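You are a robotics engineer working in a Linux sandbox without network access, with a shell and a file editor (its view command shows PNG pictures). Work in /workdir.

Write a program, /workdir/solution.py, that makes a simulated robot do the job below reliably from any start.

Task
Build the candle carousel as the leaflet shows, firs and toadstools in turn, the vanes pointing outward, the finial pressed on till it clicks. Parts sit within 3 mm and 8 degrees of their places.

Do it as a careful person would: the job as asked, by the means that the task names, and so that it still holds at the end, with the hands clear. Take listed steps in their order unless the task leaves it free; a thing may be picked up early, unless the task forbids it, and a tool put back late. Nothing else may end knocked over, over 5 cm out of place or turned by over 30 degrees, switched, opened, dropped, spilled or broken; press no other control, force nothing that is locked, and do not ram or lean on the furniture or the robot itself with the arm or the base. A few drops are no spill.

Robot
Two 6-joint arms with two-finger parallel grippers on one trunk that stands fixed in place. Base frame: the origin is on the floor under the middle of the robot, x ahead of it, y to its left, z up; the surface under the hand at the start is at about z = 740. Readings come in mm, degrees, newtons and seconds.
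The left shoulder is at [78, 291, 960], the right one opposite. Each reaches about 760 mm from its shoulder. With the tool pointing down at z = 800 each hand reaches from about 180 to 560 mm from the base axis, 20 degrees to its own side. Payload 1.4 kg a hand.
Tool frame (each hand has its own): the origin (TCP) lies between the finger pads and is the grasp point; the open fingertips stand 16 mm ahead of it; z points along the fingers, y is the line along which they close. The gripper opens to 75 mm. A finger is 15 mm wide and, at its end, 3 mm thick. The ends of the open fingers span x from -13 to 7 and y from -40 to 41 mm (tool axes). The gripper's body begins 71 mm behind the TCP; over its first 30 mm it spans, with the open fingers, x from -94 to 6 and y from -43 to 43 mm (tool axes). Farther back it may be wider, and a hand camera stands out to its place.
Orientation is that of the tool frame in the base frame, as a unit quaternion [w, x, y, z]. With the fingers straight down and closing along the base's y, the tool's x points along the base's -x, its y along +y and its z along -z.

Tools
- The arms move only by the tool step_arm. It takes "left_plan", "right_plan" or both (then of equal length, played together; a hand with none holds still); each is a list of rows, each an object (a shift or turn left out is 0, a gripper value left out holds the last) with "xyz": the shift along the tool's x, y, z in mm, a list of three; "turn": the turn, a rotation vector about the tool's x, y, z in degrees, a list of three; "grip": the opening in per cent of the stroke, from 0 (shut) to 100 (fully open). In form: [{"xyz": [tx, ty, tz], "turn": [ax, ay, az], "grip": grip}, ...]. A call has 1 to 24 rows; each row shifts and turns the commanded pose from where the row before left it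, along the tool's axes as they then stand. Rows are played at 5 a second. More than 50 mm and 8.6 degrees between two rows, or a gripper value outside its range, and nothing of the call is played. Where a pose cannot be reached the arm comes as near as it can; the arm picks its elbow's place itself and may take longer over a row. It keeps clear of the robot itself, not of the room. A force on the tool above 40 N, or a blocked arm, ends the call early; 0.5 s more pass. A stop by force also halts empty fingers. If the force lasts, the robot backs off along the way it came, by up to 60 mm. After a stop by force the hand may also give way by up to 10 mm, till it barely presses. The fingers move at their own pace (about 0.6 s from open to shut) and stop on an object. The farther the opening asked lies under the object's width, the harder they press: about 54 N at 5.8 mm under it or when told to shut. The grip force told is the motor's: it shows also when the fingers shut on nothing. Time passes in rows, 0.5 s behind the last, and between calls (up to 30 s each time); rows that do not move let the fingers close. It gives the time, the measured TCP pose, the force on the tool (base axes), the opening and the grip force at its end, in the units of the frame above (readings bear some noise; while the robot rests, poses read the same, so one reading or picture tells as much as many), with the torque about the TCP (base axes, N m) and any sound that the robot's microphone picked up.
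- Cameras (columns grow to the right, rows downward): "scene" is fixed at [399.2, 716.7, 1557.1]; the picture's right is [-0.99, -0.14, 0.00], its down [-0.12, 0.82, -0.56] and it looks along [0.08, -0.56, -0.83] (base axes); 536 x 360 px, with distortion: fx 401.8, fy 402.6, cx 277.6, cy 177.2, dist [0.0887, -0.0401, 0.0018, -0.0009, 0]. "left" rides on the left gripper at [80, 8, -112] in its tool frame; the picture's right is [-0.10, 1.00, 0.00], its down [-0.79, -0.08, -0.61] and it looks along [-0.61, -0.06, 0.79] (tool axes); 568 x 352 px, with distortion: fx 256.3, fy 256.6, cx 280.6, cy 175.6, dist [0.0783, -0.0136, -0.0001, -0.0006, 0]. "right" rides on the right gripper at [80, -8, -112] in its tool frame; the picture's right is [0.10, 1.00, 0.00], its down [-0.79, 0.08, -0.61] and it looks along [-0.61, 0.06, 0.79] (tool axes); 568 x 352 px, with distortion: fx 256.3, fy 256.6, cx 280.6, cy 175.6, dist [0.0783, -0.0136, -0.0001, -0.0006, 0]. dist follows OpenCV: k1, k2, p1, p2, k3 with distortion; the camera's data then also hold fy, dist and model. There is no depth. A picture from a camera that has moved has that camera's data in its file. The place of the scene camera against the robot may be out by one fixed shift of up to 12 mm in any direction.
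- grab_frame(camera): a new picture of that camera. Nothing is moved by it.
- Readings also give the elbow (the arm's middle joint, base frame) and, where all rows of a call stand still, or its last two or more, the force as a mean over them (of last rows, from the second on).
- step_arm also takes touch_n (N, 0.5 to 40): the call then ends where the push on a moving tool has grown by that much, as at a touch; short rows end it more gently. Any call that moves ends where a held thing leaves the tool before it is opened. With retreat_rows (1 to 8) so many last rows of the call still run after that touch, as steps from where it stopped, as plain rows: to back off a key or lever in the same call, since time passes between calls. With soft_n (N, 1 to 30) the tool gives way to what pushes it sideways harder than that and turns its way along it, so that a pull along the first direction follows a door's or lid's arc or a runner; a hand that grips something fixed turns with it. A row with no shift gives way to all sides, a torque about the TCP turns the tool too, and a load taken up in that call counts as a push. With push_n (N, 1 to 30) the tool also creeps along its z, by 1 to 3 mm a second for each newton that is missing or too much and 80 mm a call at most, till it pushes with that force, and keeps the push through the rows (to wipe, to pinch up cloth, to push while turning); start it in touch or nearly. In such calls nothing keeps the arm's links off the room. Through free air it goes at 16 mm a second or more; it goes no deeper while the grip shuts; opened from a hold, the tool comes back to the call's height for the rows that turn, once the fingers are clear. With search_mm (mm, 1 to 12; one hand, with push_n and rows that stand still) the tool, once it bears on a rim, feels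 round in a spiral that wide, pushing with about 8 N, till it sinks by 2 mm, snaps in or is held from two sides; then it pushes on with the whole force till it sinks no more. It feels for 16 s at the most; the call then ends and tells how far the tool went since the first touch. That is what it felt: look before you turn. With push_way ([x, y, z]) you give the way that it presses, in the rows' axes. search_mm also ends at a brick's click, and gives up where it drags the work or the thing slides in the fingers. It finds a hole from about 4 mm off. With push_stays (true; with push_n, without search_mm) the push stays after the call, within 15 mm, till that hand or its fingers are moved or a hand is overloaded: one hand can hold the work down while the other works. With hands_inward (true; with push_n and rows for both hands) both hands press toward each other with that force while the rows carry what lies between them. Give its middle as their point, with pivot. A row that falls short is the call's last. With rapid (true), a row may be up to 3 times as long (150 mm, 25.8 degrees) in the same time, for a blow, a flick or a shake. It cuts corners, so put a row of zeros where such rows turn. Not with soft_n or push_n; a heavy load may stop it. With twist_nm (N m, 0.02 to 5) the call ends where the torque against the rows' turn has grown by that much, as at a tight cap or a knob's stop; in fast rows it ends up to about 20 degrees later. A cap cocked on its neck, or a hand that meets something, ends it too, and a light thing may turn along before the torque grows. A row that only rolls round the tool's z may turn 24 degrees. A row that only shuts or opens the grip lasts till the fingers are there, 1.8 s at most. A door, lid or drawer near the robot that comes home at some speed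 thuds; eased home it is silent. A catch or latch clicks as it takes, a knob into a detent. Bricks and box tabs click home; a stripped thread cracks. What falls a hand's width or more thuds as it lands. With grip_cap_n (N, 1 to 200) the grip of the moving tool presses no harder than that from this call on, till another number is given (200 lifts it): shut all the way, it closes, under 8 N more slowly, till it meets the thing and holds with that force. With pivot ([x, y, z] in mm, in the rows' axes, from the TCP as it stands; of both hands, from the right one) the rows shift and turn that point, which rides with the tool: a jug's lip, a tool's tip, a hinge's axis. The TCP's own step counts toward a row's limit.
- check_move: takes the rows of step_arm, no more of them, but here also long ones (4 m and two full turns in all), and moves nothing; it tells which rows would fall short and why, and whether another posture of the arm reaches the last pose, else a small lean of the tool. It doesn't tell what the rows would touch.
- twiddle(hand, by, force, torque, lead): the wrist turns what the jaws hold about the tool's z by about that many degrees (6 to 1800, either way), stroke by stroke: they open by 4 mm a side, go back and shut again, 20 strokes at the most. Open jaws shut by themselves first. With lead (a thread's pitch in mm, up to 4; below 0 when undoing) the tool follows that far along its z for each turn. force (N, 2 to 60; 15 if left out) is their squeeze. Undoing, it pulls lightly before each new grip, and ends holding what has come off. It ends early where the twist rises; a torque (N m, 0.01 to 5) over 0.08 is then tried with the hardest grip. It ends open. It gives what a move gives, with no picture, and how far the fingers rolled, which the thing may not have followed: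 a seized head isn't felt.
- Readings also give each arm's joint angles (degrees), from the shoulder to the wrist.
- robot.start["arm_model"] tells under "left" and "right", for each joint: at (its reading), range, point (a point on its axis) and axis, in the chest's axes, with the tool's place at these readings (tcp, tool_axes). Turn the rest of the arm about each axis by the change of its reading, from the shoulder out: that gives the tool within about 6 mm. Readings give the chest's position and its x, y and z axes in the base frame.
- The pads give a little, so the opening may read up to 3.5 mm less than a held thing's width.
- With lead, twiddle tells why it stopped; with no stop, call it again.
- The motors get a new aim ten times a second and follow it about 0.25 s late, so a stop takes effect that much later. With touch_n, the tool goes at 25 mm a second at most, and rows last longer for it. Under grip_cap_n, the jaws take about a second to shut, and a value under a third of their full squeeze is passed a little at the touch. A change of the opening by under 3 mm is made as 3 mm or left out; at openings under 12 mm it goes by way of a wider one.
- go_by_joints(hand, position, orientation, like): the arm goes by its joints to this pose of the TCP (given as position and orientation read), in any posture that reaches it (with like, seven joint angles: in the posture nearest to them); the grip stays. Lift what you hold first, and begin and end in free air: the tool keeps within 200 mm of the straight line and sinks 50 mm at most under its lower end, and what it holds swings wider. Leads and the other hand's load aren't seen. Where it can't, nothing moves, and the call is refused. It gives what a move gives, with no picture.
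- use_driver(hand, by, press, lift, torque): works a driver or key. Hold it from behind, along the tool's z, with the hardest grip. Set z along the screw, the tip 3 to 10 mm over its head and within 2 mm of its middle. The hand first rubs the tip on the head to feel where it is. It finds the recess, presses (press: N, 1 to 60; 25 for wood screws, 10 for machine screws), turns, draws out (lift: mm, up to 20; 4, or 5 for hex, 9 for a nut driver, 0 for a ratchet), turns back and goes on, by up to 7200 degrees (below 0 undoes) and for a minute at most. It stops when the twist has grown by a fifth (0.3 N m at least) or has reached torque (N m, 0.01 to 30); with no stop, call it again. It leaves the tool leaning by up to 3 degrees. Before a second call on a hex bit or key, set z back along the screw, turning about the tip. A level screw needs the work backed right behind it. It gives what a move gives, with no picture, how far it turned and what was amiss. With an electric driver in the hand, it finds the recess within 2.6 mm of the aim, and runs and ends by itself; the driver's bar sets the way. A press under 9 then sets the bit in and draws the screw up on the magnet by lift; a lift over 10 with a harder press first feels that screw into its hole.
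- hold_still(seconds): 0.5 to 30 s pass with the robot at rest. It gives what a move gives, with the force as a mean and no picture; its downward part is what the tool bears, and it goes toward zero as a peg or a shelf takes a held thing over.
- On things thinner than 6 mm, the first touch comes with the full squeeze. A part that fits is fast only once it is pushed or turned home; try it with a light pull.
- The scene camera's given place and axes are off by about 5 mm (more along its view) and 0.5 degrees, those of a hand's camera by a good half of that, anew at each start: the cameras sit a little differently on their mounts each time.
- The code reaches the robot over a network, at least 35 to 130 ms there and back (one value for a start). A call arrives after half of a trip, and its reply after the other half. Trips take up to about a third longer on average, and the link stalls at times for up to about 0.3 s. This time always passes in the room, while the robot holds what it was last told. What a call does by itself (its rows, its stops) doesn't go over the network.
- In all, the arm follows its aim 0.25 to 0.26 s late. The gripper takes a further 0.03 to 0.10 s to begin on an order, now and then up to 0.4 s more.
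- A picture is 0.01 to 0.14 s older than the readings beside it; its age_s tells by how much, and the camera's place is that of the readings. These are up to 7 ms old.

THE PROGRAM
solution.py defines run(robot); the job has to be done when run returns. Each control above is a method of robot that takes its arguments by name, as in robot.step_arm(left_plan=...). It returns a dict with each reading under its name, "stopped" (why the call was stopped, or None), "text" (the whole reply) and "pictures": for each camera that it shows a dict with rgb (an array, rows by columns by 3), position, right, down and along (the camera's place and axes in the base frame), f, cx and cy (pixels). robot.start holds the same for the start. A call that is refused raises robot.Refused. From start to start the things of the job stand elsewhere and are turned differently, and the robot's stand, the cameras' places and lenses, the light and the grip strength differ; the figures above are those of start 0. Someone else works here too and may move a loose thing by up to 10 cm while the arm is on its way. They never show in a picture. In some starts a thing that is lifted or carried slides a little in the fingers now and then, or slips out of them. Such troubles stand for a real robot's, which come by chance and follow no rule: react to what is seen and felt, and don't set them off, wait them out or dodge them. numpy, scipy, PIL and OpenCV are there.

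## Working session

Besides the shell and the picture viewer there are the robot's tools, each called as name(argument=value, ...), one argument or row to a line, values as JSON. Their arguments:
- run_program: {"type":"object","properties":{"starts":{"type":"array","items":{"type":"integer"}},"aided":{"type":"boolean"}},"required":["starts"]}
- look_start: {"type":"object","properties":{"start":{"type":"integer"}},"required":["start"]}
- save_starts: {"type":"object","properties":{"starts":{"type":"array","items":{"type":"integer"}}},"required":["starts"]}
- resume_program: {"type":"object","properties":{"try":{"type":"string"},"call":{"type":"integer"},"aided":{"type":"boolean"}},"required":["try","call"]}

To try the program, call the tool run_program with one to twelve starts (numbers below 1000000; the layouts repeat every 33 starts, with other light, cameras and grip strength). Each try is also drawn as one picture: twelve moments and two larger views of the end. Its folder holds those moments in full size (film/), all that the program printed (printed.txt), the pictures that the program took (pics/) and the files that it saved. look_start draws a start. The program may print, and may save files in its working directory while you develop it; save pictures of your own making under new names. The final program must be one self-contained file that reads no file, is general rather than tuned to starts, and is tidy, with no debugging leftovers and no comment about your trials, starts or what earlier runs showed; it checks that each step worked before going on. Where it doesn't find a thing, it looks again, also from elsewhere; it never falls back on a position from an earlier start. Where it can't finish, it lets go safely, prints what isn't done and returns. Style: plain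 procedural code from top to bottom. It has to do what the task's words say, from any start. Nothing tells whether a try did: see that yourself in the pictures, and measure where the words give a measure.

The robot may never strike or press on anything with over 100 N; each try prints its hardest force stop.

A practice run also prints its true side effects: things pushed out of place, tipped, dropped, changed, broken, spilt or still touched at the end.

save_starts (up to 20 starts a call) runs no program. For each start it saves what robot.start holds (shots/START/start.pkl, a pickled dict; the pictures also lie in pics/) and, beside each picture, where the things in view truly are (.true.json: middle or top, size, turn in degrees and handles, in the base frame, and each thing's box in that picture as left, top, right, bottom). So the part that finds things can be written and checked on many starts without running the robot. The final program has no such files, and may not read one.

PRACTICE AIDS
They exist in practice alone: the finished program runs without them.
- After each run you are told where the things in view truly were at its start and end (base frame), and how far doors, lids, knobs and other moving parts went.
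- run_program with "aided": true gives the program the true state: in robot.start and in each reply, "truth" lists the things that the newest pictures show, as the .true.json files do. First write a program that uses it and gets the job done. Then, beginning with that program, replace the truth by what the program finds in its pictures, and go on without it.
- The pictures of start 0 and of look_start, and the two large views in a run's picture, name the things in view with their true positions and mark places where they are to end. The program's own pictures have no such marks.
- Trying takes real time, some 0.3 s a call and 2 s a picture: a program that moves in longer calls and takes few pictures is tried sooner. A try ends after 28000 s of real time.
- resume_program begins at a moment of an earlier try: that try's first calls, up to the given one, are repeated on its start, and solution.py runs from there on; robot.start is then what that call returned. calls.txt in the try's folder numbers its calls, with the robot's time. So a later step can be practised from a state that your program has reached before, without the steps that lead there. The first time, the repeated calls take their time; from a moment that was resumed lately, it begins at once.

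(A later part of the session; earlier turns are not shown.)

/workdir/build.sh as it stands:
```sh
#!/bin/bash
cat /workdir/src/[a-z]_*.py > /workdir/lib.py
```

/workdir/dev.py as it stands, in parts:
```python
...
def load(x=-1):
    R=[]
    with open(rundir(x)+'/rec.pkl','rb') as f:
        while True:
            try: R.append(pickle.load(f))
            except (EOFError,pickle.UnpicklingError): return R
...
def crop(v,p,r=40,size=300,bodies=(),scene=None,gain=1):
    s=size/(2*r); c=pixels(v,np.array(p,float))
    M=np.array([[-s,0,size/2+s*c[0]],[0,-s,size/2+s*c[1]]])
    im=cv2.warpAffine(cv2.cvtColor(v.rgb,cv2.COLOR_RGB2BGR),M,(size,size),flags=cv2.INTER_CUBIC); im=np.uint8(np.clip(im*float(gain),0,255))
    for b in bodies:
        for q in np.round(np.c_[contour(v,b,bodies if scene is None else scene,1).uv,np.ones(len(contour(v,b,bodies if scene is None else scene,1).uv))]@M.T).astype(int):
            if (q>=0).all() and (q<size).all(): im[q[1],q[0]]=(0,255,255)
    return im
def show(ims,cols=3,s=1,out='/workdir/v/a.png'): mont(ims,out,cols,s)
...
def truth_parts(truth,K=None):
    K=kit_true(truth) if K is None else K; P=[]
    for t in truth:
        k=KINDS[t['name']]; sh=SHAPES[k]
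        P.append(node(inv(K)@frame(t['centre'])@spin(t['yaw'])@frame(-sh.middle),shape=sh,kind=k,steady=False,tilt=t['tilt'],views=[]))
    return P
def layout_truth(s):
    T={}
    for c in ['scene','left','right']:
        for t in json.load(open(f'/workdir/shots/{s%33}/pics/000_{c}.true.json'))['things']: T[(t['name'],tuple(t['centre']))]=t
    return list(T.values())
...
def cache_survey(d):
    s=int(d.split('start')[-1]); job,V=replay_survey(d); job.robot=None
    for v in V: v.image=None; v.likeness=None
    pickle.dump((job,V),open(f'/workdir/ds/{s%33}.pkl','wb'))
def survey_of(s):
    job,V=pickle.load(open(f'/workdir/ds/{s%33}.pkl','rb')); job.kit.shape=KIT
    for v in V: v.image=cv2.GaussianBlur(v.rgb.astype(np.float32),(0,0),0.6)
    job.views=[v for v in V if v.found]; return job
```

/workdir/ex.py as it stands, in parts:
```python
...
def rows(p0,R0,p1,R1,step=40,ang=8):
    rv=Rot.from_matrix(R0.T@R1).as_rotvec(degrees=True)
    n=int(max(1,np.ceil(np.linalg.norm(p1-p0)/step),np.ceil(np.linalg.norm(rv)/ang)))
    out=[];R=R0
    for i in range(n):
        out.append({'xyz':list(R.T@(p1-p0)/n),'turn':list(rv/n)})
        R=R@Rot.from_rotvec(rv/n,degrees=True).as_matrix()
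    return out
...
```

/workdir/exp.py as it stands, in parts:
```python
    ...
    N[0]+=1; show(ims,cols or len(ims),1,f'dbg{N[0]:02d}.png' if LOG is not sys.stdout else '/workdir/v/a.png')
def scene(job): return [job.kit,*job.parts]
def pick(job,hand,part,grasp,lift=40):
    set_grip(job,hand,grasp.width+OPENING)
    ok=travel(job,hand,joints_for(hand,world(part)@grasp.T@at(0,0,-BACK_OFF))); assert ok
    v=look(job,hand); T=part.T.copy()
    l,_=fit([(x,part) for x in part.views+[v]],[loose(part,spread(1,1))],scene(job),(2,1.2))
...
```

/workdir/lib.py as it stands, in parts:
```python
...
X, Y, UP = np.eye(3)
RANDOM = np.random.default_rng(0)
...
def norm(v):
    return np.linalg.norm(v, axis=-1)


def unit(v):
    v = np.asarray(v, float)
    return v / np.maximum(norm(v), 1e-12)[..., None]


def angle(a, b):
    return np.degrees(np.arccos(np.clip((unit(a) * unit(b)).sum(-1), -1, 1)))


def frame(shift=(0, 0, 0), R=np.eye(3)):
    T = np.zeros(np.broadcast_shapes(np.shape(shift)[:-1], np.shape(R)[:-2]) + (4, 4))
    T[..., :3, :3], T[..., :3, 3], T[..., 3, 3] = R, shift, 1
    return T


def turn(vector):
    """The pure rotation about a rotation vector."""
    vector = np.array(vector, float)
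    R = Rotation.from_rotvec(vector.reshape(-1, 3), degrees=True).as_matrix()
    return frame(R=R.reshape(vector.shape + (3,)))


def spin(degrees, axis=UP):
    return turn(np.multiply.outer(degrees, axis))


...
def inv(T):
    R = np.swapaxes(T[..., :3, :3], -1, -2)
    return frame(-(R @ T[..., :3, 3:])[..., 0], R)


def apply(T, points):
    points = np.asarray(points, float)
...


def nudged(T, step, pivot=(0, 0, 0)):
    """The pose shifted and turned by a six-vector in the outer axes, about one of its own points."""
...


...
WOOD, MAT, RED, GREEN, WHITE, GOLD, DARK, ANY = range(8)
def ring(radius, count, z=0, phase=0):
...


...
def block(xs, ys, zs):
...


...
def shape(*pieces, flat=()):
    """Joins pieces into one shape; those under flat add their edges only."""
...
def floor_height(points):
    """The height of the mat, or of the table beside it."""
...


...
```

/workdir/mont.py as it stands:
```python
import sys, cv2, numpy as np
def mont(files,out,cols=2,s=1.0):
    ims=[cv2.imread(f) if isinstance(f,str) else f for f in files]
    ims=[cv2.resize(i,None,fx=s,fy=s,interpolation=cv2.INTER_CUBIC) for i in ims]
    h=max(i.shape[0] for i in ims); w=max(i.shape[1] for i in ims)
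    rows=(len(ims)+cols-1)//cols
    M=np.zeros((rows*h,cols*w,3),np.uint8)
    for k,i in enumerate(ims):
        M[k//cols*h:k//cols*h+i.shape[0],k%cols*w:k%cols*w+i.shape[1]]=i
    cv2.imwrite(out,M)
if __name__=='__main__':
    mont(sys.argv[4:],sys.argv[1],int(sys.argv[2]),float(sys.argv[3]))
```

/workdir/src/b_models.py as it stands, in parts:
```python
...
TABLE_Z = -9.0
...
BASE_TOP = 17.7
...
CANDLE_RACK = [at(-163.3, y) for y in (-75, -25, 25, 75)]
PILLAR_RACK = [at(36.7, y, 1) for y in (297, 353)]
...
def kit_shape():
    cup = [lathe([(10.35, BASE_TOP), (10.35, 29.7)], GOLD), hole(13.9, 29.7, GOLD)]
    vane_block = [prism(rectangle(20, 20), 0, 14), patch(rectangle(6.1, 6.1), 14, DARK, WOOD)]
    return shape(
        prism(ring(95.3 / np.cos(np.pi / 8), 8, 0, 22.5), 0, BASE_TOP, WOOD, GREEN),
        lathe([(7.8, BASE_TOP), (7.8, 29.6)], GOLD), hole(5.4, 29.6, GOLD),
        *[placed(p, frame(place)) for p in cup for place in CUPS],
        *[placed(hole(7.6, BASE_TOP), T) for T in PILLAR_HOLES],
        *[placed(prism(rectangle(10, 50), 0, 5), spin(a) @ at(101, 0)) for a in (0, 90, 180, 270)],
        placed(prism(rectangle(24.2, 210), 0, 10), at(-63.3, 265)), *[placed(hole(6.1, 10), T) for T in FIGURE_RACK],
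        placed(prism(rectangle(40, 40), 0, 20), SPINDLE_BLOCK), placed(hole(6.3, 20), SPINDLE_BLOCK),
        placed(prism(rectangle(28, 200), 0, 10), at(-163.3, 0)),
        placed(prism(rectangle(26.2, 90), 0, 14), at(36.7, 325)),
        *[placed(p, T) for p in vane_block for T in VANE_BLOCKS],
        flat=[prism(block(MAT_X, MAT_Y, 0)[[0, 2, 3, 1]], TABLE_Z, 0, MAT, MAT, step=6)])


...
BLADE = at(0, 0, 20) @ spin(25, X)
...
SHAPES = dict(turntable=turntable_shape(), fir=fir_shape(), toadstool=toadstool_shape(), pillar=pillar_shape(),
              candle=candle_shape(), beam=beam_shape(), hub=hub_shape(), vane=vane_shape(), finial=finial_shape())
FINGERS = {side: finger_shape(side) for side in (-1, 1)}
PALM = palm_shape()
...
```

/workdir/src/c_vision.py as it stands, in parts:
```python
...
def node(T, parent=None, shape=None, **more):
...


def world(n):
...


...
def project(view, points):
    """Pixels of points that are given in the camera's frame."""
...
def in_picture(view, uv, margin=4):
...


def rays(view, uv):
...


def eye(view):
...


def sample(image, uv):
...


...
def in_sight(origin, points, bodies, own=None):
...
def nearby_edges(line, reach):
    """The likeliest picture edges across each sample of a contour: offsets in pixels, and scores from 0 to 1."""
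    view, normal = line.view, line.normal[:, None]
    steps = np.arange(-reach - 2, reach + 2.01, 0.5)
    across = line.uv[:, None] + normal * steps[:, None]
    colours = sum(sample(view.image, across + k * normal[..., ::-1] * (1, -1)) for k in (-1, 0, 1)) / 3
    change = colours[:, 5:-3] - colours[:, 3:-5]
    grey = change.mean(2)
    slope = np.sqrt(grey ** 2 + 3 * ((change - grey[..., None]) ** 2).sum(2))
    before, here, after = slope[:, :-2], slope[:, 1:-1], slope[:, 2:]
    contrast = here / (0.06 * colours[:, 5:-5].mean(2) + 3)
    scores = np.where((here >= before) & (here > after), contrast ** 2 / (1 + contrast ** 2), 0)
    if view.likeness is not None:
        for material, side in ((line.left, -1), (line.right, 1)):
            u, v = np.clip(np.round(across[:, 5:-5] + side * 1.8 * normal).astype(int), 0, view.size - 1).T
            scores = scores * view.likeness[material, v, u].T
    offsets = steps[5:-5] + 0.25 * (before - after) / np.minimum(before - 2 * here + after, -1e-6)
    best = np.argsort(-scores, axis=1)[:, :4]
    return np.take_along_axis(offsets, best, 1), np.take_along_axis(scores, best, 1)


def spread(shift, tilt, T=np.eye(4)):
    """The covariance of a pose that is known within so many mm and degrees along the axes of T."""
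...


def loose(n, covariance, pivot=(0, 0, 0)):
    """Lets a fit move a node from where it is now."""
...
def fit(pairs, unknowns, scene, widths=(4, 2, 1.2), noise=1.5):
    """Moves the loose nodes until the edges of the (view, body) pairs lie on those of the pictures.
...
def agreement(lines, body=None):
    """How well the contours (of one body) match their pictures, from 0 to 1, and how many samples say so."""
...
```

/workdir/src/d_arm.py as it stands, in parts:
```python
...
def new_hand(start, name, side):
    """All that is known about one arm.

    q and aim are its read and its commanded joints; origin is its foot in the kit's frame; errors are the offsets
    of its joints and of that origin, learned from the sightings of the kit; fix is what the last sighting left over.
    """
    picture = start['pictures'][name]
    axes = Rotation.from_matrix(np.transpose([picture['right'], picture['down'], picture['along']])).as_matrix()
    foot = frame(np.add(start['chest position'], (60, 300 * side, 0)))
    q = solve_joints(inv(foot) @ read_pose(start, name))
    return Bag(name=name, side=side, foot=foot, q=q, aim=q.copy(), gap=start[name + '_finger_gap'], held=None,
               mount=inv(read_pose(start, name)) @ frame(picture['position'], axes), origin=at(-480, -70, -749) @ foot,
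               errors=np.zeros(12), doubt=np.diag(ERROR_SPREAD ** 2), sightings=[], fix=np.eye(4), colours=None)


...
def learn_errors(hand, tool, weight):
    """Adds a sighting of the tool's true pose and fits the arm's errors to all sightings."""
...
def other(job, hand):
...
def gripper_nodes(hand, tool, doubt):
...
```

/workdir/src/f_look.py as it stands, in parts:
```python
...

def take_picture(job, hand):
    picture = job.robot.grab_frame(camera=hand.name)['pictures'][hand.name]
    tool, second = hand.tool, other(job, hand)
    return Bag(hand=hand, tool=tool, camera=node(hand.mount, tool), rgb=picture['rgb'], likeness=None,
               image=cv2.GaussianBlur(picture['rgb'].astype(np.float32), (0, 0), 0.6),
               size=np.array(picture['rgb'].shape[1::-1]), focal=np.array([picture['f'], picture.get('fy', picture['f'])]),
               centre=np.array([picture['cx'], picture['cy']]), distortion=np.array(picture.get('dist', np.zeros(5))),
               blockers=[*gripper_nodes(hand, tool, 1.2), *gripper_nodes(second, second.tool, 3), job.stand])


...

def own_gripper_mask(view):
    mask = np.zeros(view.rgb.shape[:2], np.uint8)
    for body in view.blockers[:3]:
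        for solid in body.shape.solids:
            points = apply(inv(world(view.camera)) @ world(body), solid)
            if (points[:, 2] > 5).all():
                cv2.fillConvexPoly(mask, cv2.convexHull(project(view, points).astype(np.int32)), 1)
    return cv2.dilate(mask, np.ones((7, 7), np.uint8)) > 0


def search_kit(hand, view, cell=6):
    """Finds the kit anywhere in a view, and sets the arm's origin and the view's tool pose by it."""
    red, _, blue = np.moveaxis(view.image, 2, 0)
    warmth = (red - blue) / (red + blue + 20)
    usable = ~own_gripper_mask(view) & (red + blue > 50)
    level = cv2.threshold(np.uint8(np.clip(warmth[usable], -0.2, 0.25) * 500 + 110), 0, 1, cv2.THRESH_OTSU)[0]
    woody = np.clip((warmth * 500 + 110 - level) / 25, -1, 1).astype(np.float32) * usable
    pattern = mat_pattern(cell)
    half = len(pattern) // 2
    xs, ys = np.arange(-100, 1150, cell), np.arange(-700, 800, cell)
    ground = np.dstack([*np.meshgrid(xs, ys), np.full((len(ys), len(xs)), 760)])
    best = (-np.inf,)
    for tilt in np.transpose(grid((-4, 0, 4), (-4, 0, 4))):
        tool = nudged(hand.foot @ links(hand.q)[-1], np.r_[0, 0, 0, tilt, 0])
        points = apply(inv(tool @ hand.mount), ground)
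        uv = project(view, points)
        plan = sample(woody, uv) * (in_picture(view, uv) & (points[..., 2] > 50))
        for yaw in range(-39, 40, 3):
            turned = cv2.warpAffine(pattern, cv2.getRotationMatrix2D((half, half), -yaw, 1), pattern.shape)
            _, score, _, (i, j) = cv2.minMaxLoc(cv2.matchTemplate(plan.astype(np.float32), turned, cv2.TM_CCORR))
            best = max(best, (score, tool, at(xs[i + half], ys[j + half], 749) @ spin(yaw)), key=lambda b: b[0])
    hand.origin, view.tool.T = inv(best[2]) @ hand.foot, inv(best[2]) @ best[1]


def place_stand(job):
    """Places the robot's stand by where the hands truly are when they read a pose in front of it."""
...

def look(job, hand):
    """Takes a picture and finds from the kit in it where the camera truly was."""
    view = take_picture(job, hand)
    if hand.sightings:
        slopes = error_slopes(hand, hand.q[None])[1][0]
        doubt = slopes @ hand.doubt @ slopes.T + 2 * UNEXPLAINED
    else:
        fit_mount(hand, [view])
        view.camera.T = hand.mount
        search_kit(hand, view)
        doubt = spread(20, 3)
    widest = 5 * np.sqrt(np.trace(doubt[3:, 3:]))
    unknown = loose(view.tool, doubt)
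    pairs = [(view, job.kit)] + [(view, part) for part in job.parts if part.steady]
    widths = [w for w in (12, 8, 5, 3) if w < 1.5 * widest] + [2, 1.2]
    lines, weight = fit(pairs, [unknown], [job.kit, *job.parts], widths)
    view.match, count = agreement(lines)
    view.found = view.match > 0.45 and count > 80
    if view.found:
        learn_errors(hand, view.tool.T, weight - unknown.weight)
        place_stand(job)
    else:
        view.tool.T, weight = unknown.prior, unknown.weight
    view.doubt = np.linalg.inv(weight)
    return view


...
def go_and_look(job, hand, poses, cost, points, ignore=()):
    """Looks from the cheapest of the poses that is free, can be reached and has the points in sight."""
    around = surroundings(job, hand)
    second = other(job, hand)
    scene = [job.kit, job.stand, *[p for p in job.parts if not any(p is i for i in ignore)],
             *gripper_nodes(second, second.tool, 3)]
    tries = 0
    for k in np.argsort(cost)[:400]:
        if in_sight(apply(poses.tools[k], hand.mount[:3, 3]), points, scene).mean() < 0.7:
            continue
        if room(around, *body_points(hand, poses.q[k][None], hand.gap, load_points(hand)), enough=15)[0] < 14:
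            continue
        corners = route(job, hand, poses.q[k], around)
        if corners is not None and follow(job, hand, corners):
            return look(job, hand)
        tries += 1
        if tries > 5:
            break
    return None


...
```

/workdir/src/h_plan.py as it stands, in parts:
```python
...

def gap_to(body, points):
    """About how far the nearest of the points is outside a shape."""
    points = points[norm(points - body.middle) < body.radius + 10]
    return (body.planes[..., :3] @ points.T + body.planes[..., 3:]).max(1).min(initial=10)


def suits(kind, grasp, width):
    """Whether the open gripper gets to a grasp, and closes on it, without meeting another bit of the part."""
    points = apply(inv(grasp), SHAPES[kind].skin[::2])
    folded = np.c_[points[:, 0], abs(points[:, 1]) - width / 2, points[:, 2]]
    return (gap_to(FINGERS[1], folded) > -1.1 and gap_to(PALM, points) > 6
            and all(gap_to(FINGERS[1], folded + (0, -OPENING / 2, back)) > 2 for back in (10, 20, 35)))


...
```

View /workdir/v/a.png

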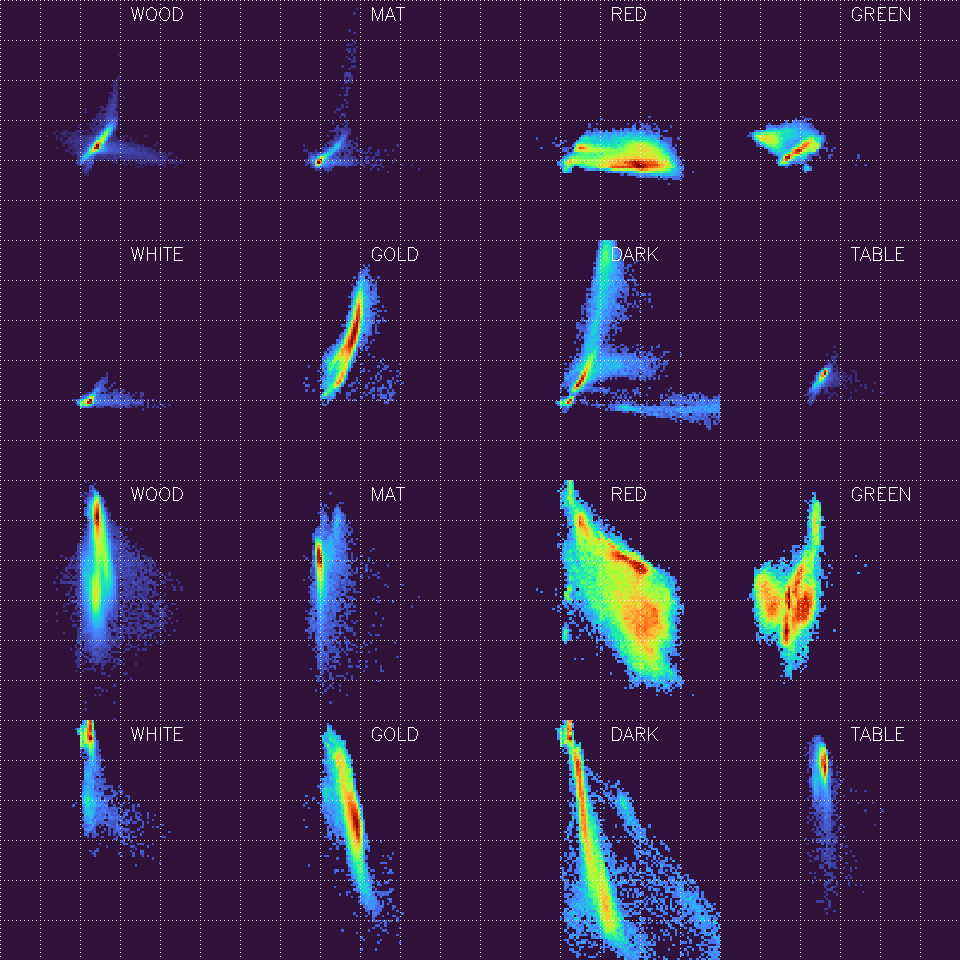

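```bash
cd /workdir; python3 - <<'EOF'
s=open('src/f_look.py').read()
s=s.replace('''def take_picture(job, hand):
    picture = job.robot.grab_frame(camera=hand.name)['pictures'][hand.name]
    tool, second = hand.tool, other(job, hand)
    return Bag(hand=hand, tool=tool, camera=node(hand.mount, tool), rgb=picture['rgb'], likeness=None,
''','''def ramp(value, low, high):
    return np.clip((value - low) / (high - low), 0, 1)


def colour_maps(image, grey):
    """How much each pixel looks like each material, from 0 to 255. Grey is the mat's colour in that camera."""
    r, g, b = cv2.split(np.log((image + 4) / (grey + 4), dtype=np.float32))
    red, green, gold = ramp(r - 2 * g + b, 0.06, 0.3), ramp(g - r, 0.08, 0.25), ramp(g - b, 0.4, 0.75)
    warm, plain, anything = ramp(r - b, 0.08, 0.25), (1 - red) * (1 - green), np.ones_like(r)
    maps = (warm * plain * (1 - ramp(g - b, 0.5, 0.9)), plain * (1 - warm), red, green,
            plain * (1 - ramp(g - b, 0.1, 0.3)), gold, anything, anything)
    return np.uint8(255 * np.array(maps))


def mat_colour(job, view):
    """The mat's colour in a view, or None where too little of it shows."""
    points = block(np.arange(-200, 110, 14), np.arange(-390, 391, 14), 0)
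    seen = apply(inv(world(view.camera)), points)
    uv = project(view, seen)
    good = in_picture(view, uv) & (seen[:, 2] > 50)
    good[good] = in_sight(eye(view), points[good], [*view.blockers, job.kit])
    return np.median(sample(view.image, uv[good][None])[0], 0) if good.sum() > 100 else None


def take_picture(job, hand):
    picture = job.robot.grab_frame(camera=hand.name)['pictures'][hand.name]
    tool, second = hand.tool, other(job, hand)
    return Bag(hand=hand, tool=tool, camera=node(hand.mount, tool), rgb=picture['rgb'], likeness=None, ridges=None,
''')
s=s.replace('''    widest = 5 * np.sqrt(np.trace(doubt[3:, 3:]))
    unknown = loose(view.tool, doubt)
    pairs = [(view, job.kit)] + [(view, part) for part in job.parts if part.steady]
    widths = [w for w in (12, 8, 5, 3) if w < 1.5 * widest] + [2, 1.2]
    lines, weight = fit(pairs, [unknown], [job.kit, *job.parts], widths)
    view.match, count = agreement(lines)
    view.found = view.match > 0.45 and count > 80
    if view.found:
        learn_errors(hand, view.tool.T, weight - unknown.weight)
        place_stand(job)
    else:
        view.tool.T, weight = unknown.prior, unknown.weight
    view.doubt = np.linalg.inv(weight)
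    return view
''','''    view.likeness = colour_maps(view.image, hand.grey)
    pairs = [(view, job.kit)] + [(view, part) for part in job.parts if part.steady]
    for widening in (1, 9):
        unknown = loose(view.tool, widening * doubt)
        widest = 7.5 * np.sqrt(widening * np.trace(doubt[3:, 3:]))
        lines, weight = fit(pairs, [unknown], scene(job), [w for w in (18, 12, 8, 5, 3) if w < widest] + [2, 1.2])
        view.match, count = agreement(lines)
        view.found = view.match > 0.42 and count > 80
        if view.found:
            learn_errors(hand, view.tool.T, weight - unknown.weight)
            place_stand(job)
            break
        view.tool.T, weight = unknown.prior, np.linalg.inv(doubt)
    view.doubt = np.linalg.inv(weight)
    if view.found and len(hand.sightings) < 4 and (grey := mat_colour(job, view)) is not None:
        hand.grey, view.likeness = grey, colour_maps(view.image, grey)
    return view
''')
s=s.replace('''def look(job, hand):''','''def scene(job):
    return [job.kit, *job.parts]


def look(job, hand):''')
s=s.replace('''    scene = [job.kit, job.stand, *[p for p in job.parts if not any(p is i for i in ignore)],
             *gripper_nodes(second, second.tool, 3)]''','''    bodies = [job.kit, job.stand, *[p for p in job.parts if not any(p is i for i in ignore)],
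              *gripper_nodes(second, second.tool, 3)]''').replace("points, scene).mean()","points, bodies).mean()")
open('src/f_look.py','w').write(s)
s=open('src/d_arm.py').read()
s=s.replace("fix=np.eye(4), colours=None)","fix=np.eye(4),\n               grey=np.array([96.0, 100, 95]))")
open('src/d_arm.py','w').write(s)
s=open('src/c_vision.py').read()
s=s.replace("scores = scores * view.likeness[material, v, u].T","scores = scores * (0.3 + 0.7 / 255 * view.likeness[material, v, u].T)")
open('src/c_vision.py','w').write(s)
s=open('src/b_models.py').read()
s=s.replace("0, BASE_TOP, WOOD, GREEN)","0, BASE_TOP, WOOD, ANY)").replace("TABLE_Z, 0, MAT, MAT, step=6","TABLE_Z, 0, MAT, ANY, step=6")
open('src/b_models.py','w').write(s)
s=open('dev.py').read()
s=s.replace("(0,0),0.6)\n","(0,0),0.6); v.likeness=colour_maps(v.image,v.hand.grey)\n")
open('dev.py','w').write(s)
EOF
cat > src/g_find.py <<'EOF'


# ---------------------------------------------------------------- finding the parts
# Each kind has a mark: a patch of colour with its area in mm2, the point on the part that it stands for, and how far
# that point may be from the patch's middle. The tilts say how far from upright the search tries the part.

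def mark(material, areas, point, slack, tilts):
    return Bag(material=material, areas=areas, point=np.array(point, float), slack=slack, tilts=tilts)


MARKS = dict(turntable=mark(RED, (120, 1300), (0, 0, 30), 28, (1, 1, 16, 16, 80)),
             beam=mark(RED, (500, 5000), (0, 0, 4.5), 14, (1, 1, 15, 80)),
             hub=mark(RED, (150, 1500), (0, 0, 18), 22, (1, 1, 22, 22, 120)),
             candle=mark(RED, (100, 1200), (0, 0, 32), 5, (2, 120, 120)),
             toadstool=mark(RED, (100, 750), (0, 0, 32.5), 3, (2, 120, 120)),
             fir=mark(GREEN, (100, 1000), (0, 0, 31), 3, (2, 120, 120)),
             finial=mark(GOLD, (120, 600), (0, 0, 11), 3, (0,)),
             vane=mark(RED, (8, 190), apply(BLADE, (56, 0, 0)), 2, (120,)),
             pillar=mark(WOOD, (300, 2600), (0, 0, 60), 12, (120,)))
FLIPPED_VANE = BLADE @ spin(180, X) @ inv(BLADE)


def on_table(points):
    return ((points > (-330, -560, TABLE_Z - 6)) & (points < (215, 560, 130))).all(-1)


def blobs(view, material):
    """The rays to the middles of the patches of a colour in a view, and the patches' solid angles."""
    mask = (view.likeness[material] > 110) & ~own_gripper_mask(view)
    _, _, stats, middles = cv2.connectedComponentsWithStats(np.uint8(mask))
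    keep = np.nonzero(stats[1:, 4] > 3)[0] + 1
    ways = rays(view, np.r_[middles[keep], [view.centre]])[:-1]
    return ways, stats[keep, 4] * (ways @ world(view.camera)[:3, 2]) ** 3 / view.focal.prod()


def anchors(views, key):
    """Places where rays to a mark's colour meet, those that the most views agree on first."""
    found = [blobs(view, key.material) for view in views]
    ways, sizes = (np.concatenate(column) for column in zip(*found))
    owner = np.repeat(np.arange(len(views)), [len(size) for _, size in found])
    eyes = np.array([eye(view) for view in views])[owner]
    i, j = np.nonzero((owner[:, None] < owner) & (ways @ ways.T < np.cos(np.radians(7))))
    across = np.cross(ways[i], ways[j])
    reach = (np.cross(eyes[j] - eyes[i], ways[j]) * across).sum(1) / (across ** 2).sum(1)
    points = eyes[i] + reach[:, None] * ways[i]
    points = points[on_table(points) & (abs(((eyes[j] - eyes[i]) * unit(across)).sum(1)) < 1.5 * key.slack + 1)]
    reach = points @ ways.T - (eyes * ways).sum(1)
    misses = norm(points[:, None] - eyes - reach[..., None] * ways)
    fitting = (reach > 30) & (sizes * reach ** 2 > key.areas[0]) & (sizes * reach ** 2 < key.areas[1])
    votes = fitting * np.maximum(0, 1 - (misses / (2 * key.slack + 1.5)) ** 2)
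    places = []
    while len(points) and len(places) < 40 and votes.sum(1).max() > 1.2:
        best = votes.sum(1).argmax()
        flats = votes[best, :, None, None] * (np.eye(3) - ways[:, :, None] * ways[:, None])
        places.append(np.linalg.solve(flats.sum(0), np.einsum('nij,nj->i', flats, eyes)))
        votes *= np.where(votes[best] > 0, 0.6, 1) * (norm(points - places[-1]) > 2 * key.slack + 6)[:, None]
    return places


def ridge_maps(view):
    """For eight directions, how near each pixel is to a picture edge that faces that way, from 0 to 255."""
    if view.ridges is None:
        grey = view.image.mean(2, keepdims=True)
        mixed = np.concatenate([grey, np.sqrt(3) * (view.image - grey)], 2) / np.float32(1)
        dx, dy = (cv2.Sobel(mixed.astype(np.float32), -1, k, 1 - k, scale=1 / 8) for k in (1, 0))
        xx, xy, yy = (dx * dx).sum(2), (dx * dy).sum(2), (dy * dy).sum(2)
        contrast = (xx + yy) / (0.06 * grey[..., 0] + 3) ** 2
        facing = np.arctan2(2 * xy, xx - yy)
        maps = [contrast / (1 + contrast) * ramp(np.cos(facing - k * np.pi / 4), 0.3, 0.85) for k in range(8)]
        view.ridges = np.array([cv2.GaussianBlur(cv2.dilate(np.uint8(255 * m), None), (0, 0), 1) for m in maps])
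        view.covered = own_gripper_mask(view)
    return view.ridges


def rate(views, body, poses, count):
    """A quick score for many poses of a shape, from about so many of its edge samples in each view."""
    total, weight = np.zeros(len(poses)), np.full(len(poses), 1e-6)
    for view in views:
        ridges, to_camera = ridge_maps(view), inv(world(view.camera)) @ poses
        edges = body.edges[RANDOM.permutation(len(body.edges))]
        eyes = inv(to_camera)[:, :3, 3]

        def showing(rows, origins):
            left, right = (origins @ n.T > (n * rows[:, :3]).sum(1) for n in (rows[:, 6:9], rows[:, 9:12]))
            return left, right, (left != right) | (left & (rows[:, 14] > 0))

        edges = edges[:int(count / showing(edges, eyes[:8])[2].mean())]
        left, right, shows = showing(edges, eyes)
        pose, row = np.nonzero(shows)
        R = to_camera[pose, :3, :3]
        points = np.einsum('nij,nj->ni', R, edges[row, :3]) + to_camera[pose, :3, 3]
        uv = project(view, points)
        tangent = np.einsum('nij,nj->ni', R, edges[row, 3:6])
        tangent = tangent[:, :2] - tangent[:, 2:] * points[:, :2] / points[:, 2:]
        normal = unit(tangent)[:, ::-1] * (-1, 1)
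        (u, v), (ul, vl), (ur, vr) = (np.clip(uv + k * normal + 0.5, 0, view.size - 1).astype(int).T for k in (0, -2, 2))
        colour = np.minimum(view.likeness[np.where(left[pose, row], edges[row, 12], ANY).astype(int), vl, ul],
                            view.likeness[np.where(right[pose, row], edges[row, 13], ANY).astype(int), vr, ur]) / 255
        ridge = ridges[np.round(np.arctan2(normal[:, 1], normal[:, 0]) * 8 / np.pi).astype(int) % 8, v, u] / 255
        length, seen = norm(tangent) * edges[row, 15], in_picture(view, uv) & ~view.covered[v, u]
        total += np.bincount(pose, length * np.where(seen, (0.2 + 0.8 * colour) * (0.3 + 0.7 * ridge), 0.3), len(poses))
        weight += np.bincount(pose, length, len(poses))
    return total / weight


def ground_gap(body, poses):
    """How high above the mat or the table a shape's lowest point is."""
    points = apply(poses, body.corners[::1 + len(body.corners) // 60])
    return (points[..., 2] - floor_height(points)).min(-1)


def likely_poses(views, kind, place, slack):
    """The best few poses of a kind with its mark near a place, by a search that narrows round by round."""
    key, body = MARKS[kind], SHAPES[kind]
    count = 9000 if kind == 'vane' or slack > 10 else 1200
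    tilts = RANDOM.normal(size=(count, 3)) * RANDOM.choice(key.tilts, (count, 1))
    poses = (frame(place + RANDOM.normal(size=(count, 3)) * slack * (0.8 if slack > 10 else 0.4)) @ turn(tilts)
             @ spin(RANDOM.uniform(0, 360, count)) @ frame(-key.point))
    if slack > 10:
        poses[:, 2, 3] -= ground_gap(body, poses)
    for keep, samples, size in ((150, 20, 1), (60, 40, 0.6), (30, 70, 0.35), (30, 120, 0)):
        gaps = ground_gap(body, poses)
        poses, gaps = poses[gaps > -6], gaps[gaps > -6]
        if not len(poses):
            return []
        scores = rate(views, body, poses, samples) - 0.04 * ramp(abs(gaps), 2, 8)
        poses = poses[np.argsort(-scores)[:keep]]
        if size:
            steps = RANDOM.normal(size=(9, len(poses), 6)) * size * np.repeat([1 + slack / 8, 7 * any(key.tilts)], 3)
            poses = np.r_[poses, nudged(poses, steps, key.point).reshape(-1, 4, 4)]
    distinct = []
    for pose in poses:
        if all(difference(kind, pose, known) > 7 for known in distinct):
            distinct.append(pose)
    return distinct[:3]


def difference(kind, a, b):
    """How far apart two poses of a part are, in mm, leaving out turns that don't change its form."""
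    points = dict(vane=[(0, 0, 0), (70, 0, 20)], beam=[(-80, 0, 4.5), (80, 0, 4.5)], finial=[(0, 0, 11)])
    points = np.array(points.get(kind, [(0, 0, 0), 2 * SHAPES[kind].middle * UP]), float)
    return min(norm(apply(a, points) - apply(b, points[::way])).max() for way in ((1, -1) if kind == 'beam' else (1,)))


def views_of(job, views, place, most, own=None):
    """The nearest views that have a place in sight."""
    def sees(view):
        seen = apply(inv(world(view.camera)), place + ring(10, 4, 6))
        bodies = [*view.blockers, *[body for body in scene(job) if body is not own]]
        return (seen[:, 2].min() > 30 and in_picture(view, project(view, seen)).all()
                and in_sight(eye(view), place + ring(10, 4, 6), bodies).sum() > 1)

    return sorted(filter(sees, views), key=lambda view: norm(eye(view) - place))[:most]


def new_part(kind, T):
    return node(T, shape=SHAPES[kind], kind=kind, steady=False, views=[])


def find_spin(job, views, body):
    """Turns the turntable or the hub about its axis until its holes lie on those in the pictures."""
    start, scores = body.T, []
    turns = np.arange(-45, 45, 4) if body.kind == 'turntable' else np.arange(-30, 30, 4)
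    for degrees in turns:
        body.T = start @ spin(degrees)
        lines = fit([(view, body) for view in views], [], scene(job), (2,))[0]
        scores.append(sum(line.match[line.left == DARK].sum() for line in lines))
    body.T = start @ spin(turns[np.argmax(scores)] * (max(scores) > 4))


def refine(job, part, views, doubt, widths):
    """Fits a part to views and returns how well it matches them."""
    bodies = [body for body in scene(job) if body is not part] + [part]
    pivot = MARKS[part.kind].point
    return agreement(fit([(view, part) for view in views], [loose(part, doubt, pivot)], bodies, widths)[0])[0]


def best_at(job, views, kind, place, slack):
    """The part of a kind that best explains the views of a place, or None."""
    views, best = views_of(job, views, place, 6), None
    poses = likely_poses(views[:5], kind, place, slack) if len(views) > 1 else []
    for pose in poses + [pose @ FLIPPED_VANE for pose in poses[:2] if kind == 'vane']:
        part = new_part(kind, pose)
        part.match = refine(job, part, views, spread(4, 8 if any(MARKS[kind].tilts) else 0.01), (4, 2.5, 1.5))
        if best is None or part.match > best.match:
            best = part
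    if best is not None:
        best.views = views
    return best
EOF
./build.sh; export OMP_NUM_THREADS=1 OPENBLAS_NUM_THREADS=1; ls -d runs/018_* | xargs -P2 -I{} python3 -c "from dev import *; cache_survey('/workdir/{}')"
cat > t.py <<'EOF'
from dev import *
for s in (0,1,2,3,4,6,7,8,9,10,11,12):
    job,V=pickle.load(open(f'ds/{s}.pkl','rb')); m=np.array([v.match for v in V]); print(s,np.sort(m)[:3],m.mean().round(2),end=' | ')
job=survey_of(4)
for kind in list(MARKS)[:-1]:
    t=time.time(); A=anchors(job.views,MARKS[kind]); print('\n',kind,len(A),round(time.time()-t,2))
    for a in A[:9 if kind=='vane' else 5]:
        t=time.time(); p=best_at(job,job.views,kind,a,MARKS[kind].slack)
        if p: print('  ',a.round(),round(p.match,2),len(p.views),apply(p.T,p.shape.middle).round(),round(angle(p.T[:3,2],UP)),round(time.time()-t,2))
for p in truth_parts(layout_truth(4)): print(p.kind,apply(p.T,p.shape.middle).round(),p.tilt,end=';')
EOF
python3 t.py
```

```text
bash:  3516 Killed                     python3 t.py
```

```bash
cd /workdir; python3 - <<'EOF'
s=open('src/g_find.py').read()
s=s.replace('''def blobs(view, material):
    """The rays to the middles of the patches of a colour in a view, and the patches' solid angles."""
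    mask = (view.likeness[material] > 110) & ~own_gripper_mask(view)
    _, _, stats, middles = cv2.connectedComponentsWithStats(np.uint8(mask))
    keep = np.nonzero(stats[1:, 4] > 3)[0] + 1
    ways = rays(view, np.r_[middles[keep], [view.centre]])[:-1]
    return ways, stats[keep, 4] * (ways @ world(view.camera)[:3, 2]) ** 3 / view.focal.prod()
''','''def blobs(view, key):
    """The rays to the patches in a view that may be a mark, and the patches' solid angles."""
    mask = (view.likeness[key.material] > 110) & ~own_gripper_mask(view)
    _, _, stats, middles = cv2.connectedComponentsWithStats(np.uint8(mask))
    ways = rays(view, np.nan_to_num(middles))
    sizes = stats[:, 4] * (ways @ world(view.camera)[:3, 2]) ** 3 / view.focal.prod()
    reach = (eye(view)[2] - 25) / np.maximum(-ways[:, 2], 0.01)
    keep = (on_table(eye(view) + reach[:, None] * ways) & (stats[:, 4] > 3) & (reach < 700)
            & (sizes * reach ** 2 > 0.7 * key.areas[0]) & (sizes * reach ** 2 < 2 * key.areas[1]))
    return ways[keep], sizes[keep]
''').replace("blobs(view, key.material)","blobs(view, key)")
open('src/g_find.py','w').write(s)
EOF
./build.sh; export OMP_NUM_THREADS=1 OPENBLAS_NUM_THREADS=1; ulimit -v 3000000; python3 t.py
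```

```text
0 [0.52 0.55 0.55] 0.59 | 1 [0.08 0.55 0.55] 0.63 | 2 [0.34 0.42 0.48] 0.6 | 3 [0.56 0.59 0.6 ] 0.67 | 4 [0.53 0.55 0.55] 0.62 | 6 [0.55 0.57 0.57] 0.64 | 7 [0.48 0.49 0.5 ] 0.57 | 8 [0.52 0.53 0.56] 0.62 | 9 [0.58 0.6  0.61] 0.68 | 10 [0.58 0.6  0.61] 0.66 | 11 [0.59 0.6  0.61] 0.65 | 12 [0.57 0.6  0.61] 0.69 | 
 turntable 27 0.06
   [-207.  -15.   88.] 0.12 6 [-123.  -23.   46.] 84 1.08
   [ 93. 186.   1.] 0.68 6 [ 91. 188.  75.] 0 0.91
   [-196.   65.   83.] 0.07 6 [-290.  116.   57.] 25 0.77
   [  -3. -220.   14.] 0.13 6 [ -31. -225.   70.] 52 0.98
   [-105.  299.   29.] 0.08 6 [-92. 316.  64.] 36 0.94

 beam 27 0.05
   [-105.  299.   29.] 0.19 6 [-129.  281.   11.] 40 0.67
   [-166.   28.   42.] 0.18 6 [-172.   -2.   78.] 99 0.69
   [-198.  126.   31.] 0.16 6 [-202.  133.   24.] 156 0.69
   [-216. -167.   -7.] 0.13 6 [-232. -187.   11.] 44 0.72
   [ 97. 190.  -2.] 0.12 6 [ 75. 214.   7.] 42 0.66

 hub 25 0.05
   [ 98. 188.  -1.] 0.19 6 [ 88. 183.  23.] 162 0.76
   [-192.   33.   72.] 0.16 6 [-181.   -1.   34.] 98 0.76
   [-105.  299.   29.] 0.13 6 [-91. 294.  34.] 57 0.73
   [-192.  112.   38.] 0.23 6 [-156.   49.   33.] 86 0.73
   [-174.  -56.   50.] 0.19 6 [-157.  -50.   35.] 80 0.79

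 candle 38 0.05
   [-105.  299.   29.] 0.3 6 [-102.  299.   30.] 46 0.39
   [   2. -222.   19.] 0.15 6 [  10. -219.   23.] 52 0.38
   [-199.  127.   29.] 0.32 6 [-191.  122.   19.] 33 0.47
   [ -64. -222.   20.] 0.15 6 [ -63. -222.   19.] 45 0.41
   [-164.  -75.   37.] 0.88 6 [-164.  -75.   32.] 0 0.39

 toadstool 31 0.04
   [-105.  299.   29.] 0.72 6 [-104.  299.   20.] 1 0.37
   [   2. -222.   19.] 0.21 6 [  -2. -227.    7.] 91 0.41
   [-199.  127.   29.] 0.74 6 [-198.  127.   20.] 0 0.39
   [ -64. -222.   20.] 0.21 6 [ -71. -225.    9.] 85 0.35
   [-182. -355.    4.] 0.2 6 [-175. -363.   10.] 128 0.44

 fir 8 0.02
   [-63. -61.   0.] 0.15 6 [-65. -67.   9.] 120 0.21
   [ 42. 423.  19.] 0.6 6 [ 43. 423.  19.] 1 0.39
   [-65.  75.  10.] 0.08 6 [-56.  67.   8.] 127 0.4

 finial 16 0.03
   [-0. -0. 23.] 0.3 6 [-1. -2. 16.] 0 0.37
   [ 54. -54.  23.] 0.81 6 [ 54. -54.  22.] 0 0.35
   [54. 54. 23.] 0.76 6 [54. 54. 22.] 0 0.35
   [-54.  53.  23.] 0.83 6 [-54.  53.  22.] 0 0.35
   [-54. -54.  23.] 0.83 6 [-54. -54.  22.] 0 0.33

 vane 40 0.18
   [ -64. -222.   20.] 0.79 6 [ -63. -200.   14.] 2 0.62
   [   2. -222.   20.] 0.8 6 [   3. -200.   14.] 2 0.64
   [  79. -169.   16.] 0.66 6 [  96. -181.    7.] 22 0.65
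   [-182. -355.    4.] 0.67 6 [-177. -377.    0.] 28 0.33
   [215. -88.  19.] 0.42 6 [226. -65.  -3.] 57 0.68
   [212. -13.  24.] 0.28 6 [235.  -8.  19.] 142 0.69
   [ -63. -406.    2.] 0.57 6 [ -85. -404.   -1.] 9 0.43
   [ -40. -350.   11.] 0.61 6 [ -33. -330.   10.] 72 0.5
   [213. -39.  24.] 0.33 6 [227. -14.  10.] 123 0.68
turntable [ 91. 188.  75.] 0;fir [ 44. 423.  18.] 0;toadstool [-104.  299.   20.] 0;fir [-122.  455.    2.] 99;toadstool [-198.  127.   20.] 0;pillar [ 37. 353.  61.] 0;pillar [ 37. 297.  61.] 0;beam [-148.  265.    4.] 0;candle [-163.   75.   31.] 0;candle [-163.   25.   31.] 0;candle [-163.  -25.   31.] 0;candle [-163.  -75.   31.] 0;hub [-212. -162.   24.] 0;vane [ -63. -200.   15.] 3;vane [   3. -200.   15.] 3;vane [  96. -181.    8.] 22;
```

```bash
cd /workdir; python3 - <<'EOF'
s=open('src/f_look.py').read()
a=s.index('def own_gripper_mask'); b=s.index('def search_kit')
s=s[:a]+'''def mask_of(view, bodies, width=7):
    mask = np.zeros(view.rgb.shape[:2], np.uint8)
    for body in bodies:
        to_camera = inv(world(view.camera)) @ world(body)
        for solid in body.shape.solids:
            points = apply(to_camera, solid)
            if (points[:, 2] > 5).all():
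                cv2.fillConvexPoly(mask, cv2.convexHull(project(view, points).round().astype(np.int32)), 1)
    return cv2.dilate(mask, np.ones((width, width), np.uint8)) > 0


'''+s[b:]
s=s.replace("own_gripper_mask(view)","mask_of(view, view.blockers[:3])")
open('src/f_look.py','w').write(s)
s=open('src/h_plan.py').read()
a=s.index('def gap_to'); b=s.index('def suits'); gap=s[a:b]
open('src/h_plan.py','w').write(s[:a]+s[b:])
s=open('src/a_base.py').read()
open('src/a_base.py','w').write(s+'\n\n'+gap.rstrip()+'\n')
s=open('src/g_find.py').read()
s=s.replace("def blobs(view, key):","def blobs(job, view, key):").replace("& ~own_gripper_mask(view)","& ~mask_of(view, view.blockers[:3] + job.parts, 5)").replace("own_gripper_mask(view)","mask_of(view, view.blockers[:3])")
s=s.replace("def anchors(views, key):","def anchors(job, views, key):").replace("blobs(view, key) for","blobs(job, view, key) for")
s=s.replace('''        places.append(np.linalg.solve(flats.sum(0), np.einsum('nij,nj->i', flats, eyes)))
        votes *= np.where(votes[best] > 0, 0.6, 1) * (norm(points - places[-1]) > 2 * key.slack + 6)[:, None]
    return places
''','''        place = np.linalg.solve(flats.sum(0), np.einsum('nij,nj->i', flats, eyes))
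        places.append((votes[best].sum() / (len(views_of(job, views, place, len(views))) + 2), place))
        votes *= np.where(votes[best] > 0, 0.6, 1) * (norm(points - points[best]) > 1.2 * key.slack + 8)[:, None]
    return [place for _, place in sorted(places, key=lambda entry: -entry[0])]
''')
s=s.replace('''    return ((points > (-330, -560, TABLE_Z - 6)) & (points < (215, 560, 130))).all(-1)''','''    """Whether points are where a part may be: within reach, and in front of the leaflet."""
    inside = ((points > (-330, -580, TABLE_Z - 6)) & (points < (260, 580, 130))).all(-1)
    return inside & ((points[..., 0] < 195 + 0.4 * points[..., 2]) | (abs(points[..., 1]) > 300))''')
s+='''

def is_taken(job, place):
    return any(gap_to(body.shape, apply(inv(world(body)), place[None])) < 1 for body in scene(job))


def missing(job, kind):
    return COUNTS[kind] - sum(part.kind == kind for part in job.parts)


def find_kind(job, views, kind, places=()):
    """Adds the parts of a kind that the views show and that aren't known yet."""
    key, doubtful = MARKS[kind], []

    def accept(part):
        known = [p for p in job.parts if p.kind == kind and difference(kind, world(p), part.T) < 12]
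        if missing(job, kind) and not known:
            job.parts.append(part)

    for place, slack in [*[(place, key.slack) for place in anchors(job, views, key)[:14]], *places]:
        if missing(job, kind) and (slack > 10 or not is_taken(job, place)):
            part = best_at(job, views, kind, place, slack)
            DEBUG(kind, place, part)
            if part is not None and part.match > SURE:
                accept(part)
            elif part is not None and part.match > LIKELY:
                doubtful.append(part)
    for part in sorted(doubtful, key=lambda part: -part.match):
        accept(part)


def find_parts(job, views):
    """Finds the parts that aren't known yet: the small ones first, as they are the easiest to tell."""
    for kind, homes in HOMES.items():
        for home in homes[:len(homes) * bool(missing(job, kind))]:
            part = new_part(kind, home)
            part.views = views_of(job, views, apply(home, MARKS[kind].point), 6)
            part.match = refine(job, part, part.views, spread(1.5, 1), (3, 1.5))
            if part.match > LIKELY and not is_taken(job, apply(part.T, MARKS[kind].point)):
                job.parts.append(part)
    for kind in ('candle', 'toadstool', 'fir', 'finial', 'vane', 'beam', 'turntable', 'hub', 'pillar'):
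        if missing(job, kind):
            find_kind(job, views, kind)


DEBUG = lambda *a: None
'''
s=s.replace("FLIPPED_VANE =","""HOMES = dict(candle=CANDLE_RACK, pillar=PILLAR_RACK)
SURE, LIKELY = 0.56, 0.42
FLIPPED_VANE =""")
open('src/g_find.py','w').write(s)
s=open('src/b_models.py').read()
s=s.replace("FINGERS = {","COUNTS = dict(turntable=1, fir=2, toadstool=2, pillar=2, candle=4, beam=1, hub=1, vane=6, finial=1)\nFINGERS = {")
open('src/b_models.py','w').write(s)
EOF
./build.sh; cat > td.py <<'EOF'
from dev import *
verbose='-v' in sys.argv
for s in [int(a) for a in sys.argv[1:] if a!='-v']:
    job=survey_of(s); t=time.time(); L=[]
    lib.DEBUG=lambda k,a,p:L.append((k,a,p))
    find_parts(job,job.views); out=f'{s}: {time.time()-t:.0f}s tries {len(L)} missing '+str([k for k in COUNTS if missing(job,k)])
    for q in truth_parts(layout_truth(s)):
        c=apply(q.T,q.shape.middle); m=[p for p in job.parts if p.kind==q.kind]
        if not m: continue
        p=min(m,key=lambda p:norm(apply(p.T,p.shape.middle)-c)); d=apply(p.T,p.shape.middle)-c; tl=angle(p.T[:3,2],UP)
        if q.kind=='beam': tl=min(tl,180-tl)
        if norm(d)>2.5 or abs(tl-q.tilt)>4: out+=f' [{q.kind} {c.round()} d{d.round(1)} tilt {tl:.0f}/{q.tilt}]'
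    out+=' low '+' '.join(f'{p.kind}{p.match:.2f}' for p in job.parts if p.match<.56)
    F=[(round(float(p.match),2),k) for k,a,p in L if p is not None and not any(x.kind==k and difference(k,x.T,p.T)<12 for x in job.parts)]
    print(out,'false',sorted(F)[-1:],flush=True)
    if verbose:
        for k,a,p in L: print('   ',k,a.round(),p and (round(float(p.match),2),len(p.views),apply(p.T,p.shape.middle).round(),round(angle(p.T[:3,2],UP))))
    pickle.dump([(p.kind,p.T,p.match) for p in job.parts],open(f'ds/p{s}.pkl','wb'))
EOF
export OMP_NUM_THREADS=1 OPENBLAS_NUM_THREADS=1; python3 td.py 0 1 2 3 4 6 > /tmp/a & python3 td.py 7 8 9 10 11 12 > /tmp/b; wait; cat /tmp/a /tmp/b
```

```text
0: 10s tries 34 missing ['fir', 'vane'] [fir [-156.  338.   27.] d[139.8  58.1   0.6] tilt 0/0] low  false [(0.39, 'fir')]
1: 15s tries 30 missing [] low vane0.54 false [(0.41, 'vane')]
2: 11s tries 38 missing ['fir', 'vane'] [fir [-92. 370.  27.] d[ 54.7 -78.1   0.8] tilt 1/0] [toadstool [-190.  351.   20.] d[ 0.  -2.8  0.9] tilt 13/0] [beam [-123.  411.    0.] d[21.8 -0.7 -0.4] tilt 31/33] [vane [   3. -200.   15.] d[-66.   -0.4  -1. ] tilt 1/3] [vane [  69. -200.   15.] d[  -0.6 -120.3   -0.8] tilt 1/3] low  false [(0.25, 'toadstool')]
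3: 14s tries 25 missing ['vane'] [beam [-181.  327.    4.] d[0.1 0.5 0.5] tilt 4/0] [vane [ 103. -146.    2.] d[-100.   -54.3   12.1] tilt 2/42] low  false [(0.17, 'vane')]
4: 14s tries 30 missing ['fir'] [fir [-122.  455.    2.] d[165.5 -32.1  16.9] tilt 1/99] [beam [-148.  265.    4.] d[0.4 0.  0.5] tilt 5/0] low  false [(0.38, 'fir')]
6: 12s tries 23 missing [] [beam [-170.  314.    4.] d[0.4 0.3 0.3] tilt 4/0] low fir0.52 false [(0.14, 'fir')]
7: 14s tries 42 missing ['vane'] [beam [-148.  265.    4.] d[1.4 0.1 0.1] tilt 14/0] low fir0.55 false [(0.16, 'beam')]
8: 22s tries 40 missing ['vane'] [vane [ 108. -143.    2.] d[-105.   -57.4   12.2] tilt 2/44] low  false [(0.4, 'vane')]
9: 14s tries 27 missing ['vane'] [beam [-148.  265.    4.] d[1.  0.1 0. ] tilt 8/0] [vane [  61. -221.   10.] d[  7.8 -99.    4.1] tilt 2/71] low vane0.53 false [(0.25, 'vane')]
10: 13s tries 22 missing [] low  false [(0.26, 'toadstool')]
11: 12s tries 19 missing [] [beam [-148.  265.    4.] d[ 1.  -0.  -0.1] tilt 7/0] low  false [(0.26, 'toadstool')]
12: 12s tries 24 missing [] [beam [-148.  265.    4.] d[ 0.4 -0.   0.4] tilt 5/0] low  false [(0.28, 'vane')]
```

```bash
cd /workdir; export OMP_NUM_THREADS=1 OPENBLAS_NUM_THREADS=1; cat > t.py <<'EOF'
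from dev import *
ims=[]
for s,pl,m in((0,(-156,338,27),GREEN),(2,(-92,370,27),GREEN),(4,(-122,455,2),GREEN),(3,(103,-146,2),RED),(9,(61,-221,10),RED),(2,(69,-222,18),RED)):
    job=survey_of(s); pl=np.array(pl,float); V=views_of(job,job.views,pl,5)
    for k in range(5):
        if k>=len(V): ims+=[np.zeros((130,130,3),np.uint8)]*2; continue
        v=V[k]; ims.append(crop(v,pl,36,130,gain=1.3)); rgb=v.rgb; v.rgb=np.dstack([v.likeness[m]]*3); ims.append(crop(v,pl,36,130)); v.rgb=rgb
show(ims,10)
EOF
python3 t.py
```

```text
(no output)
```

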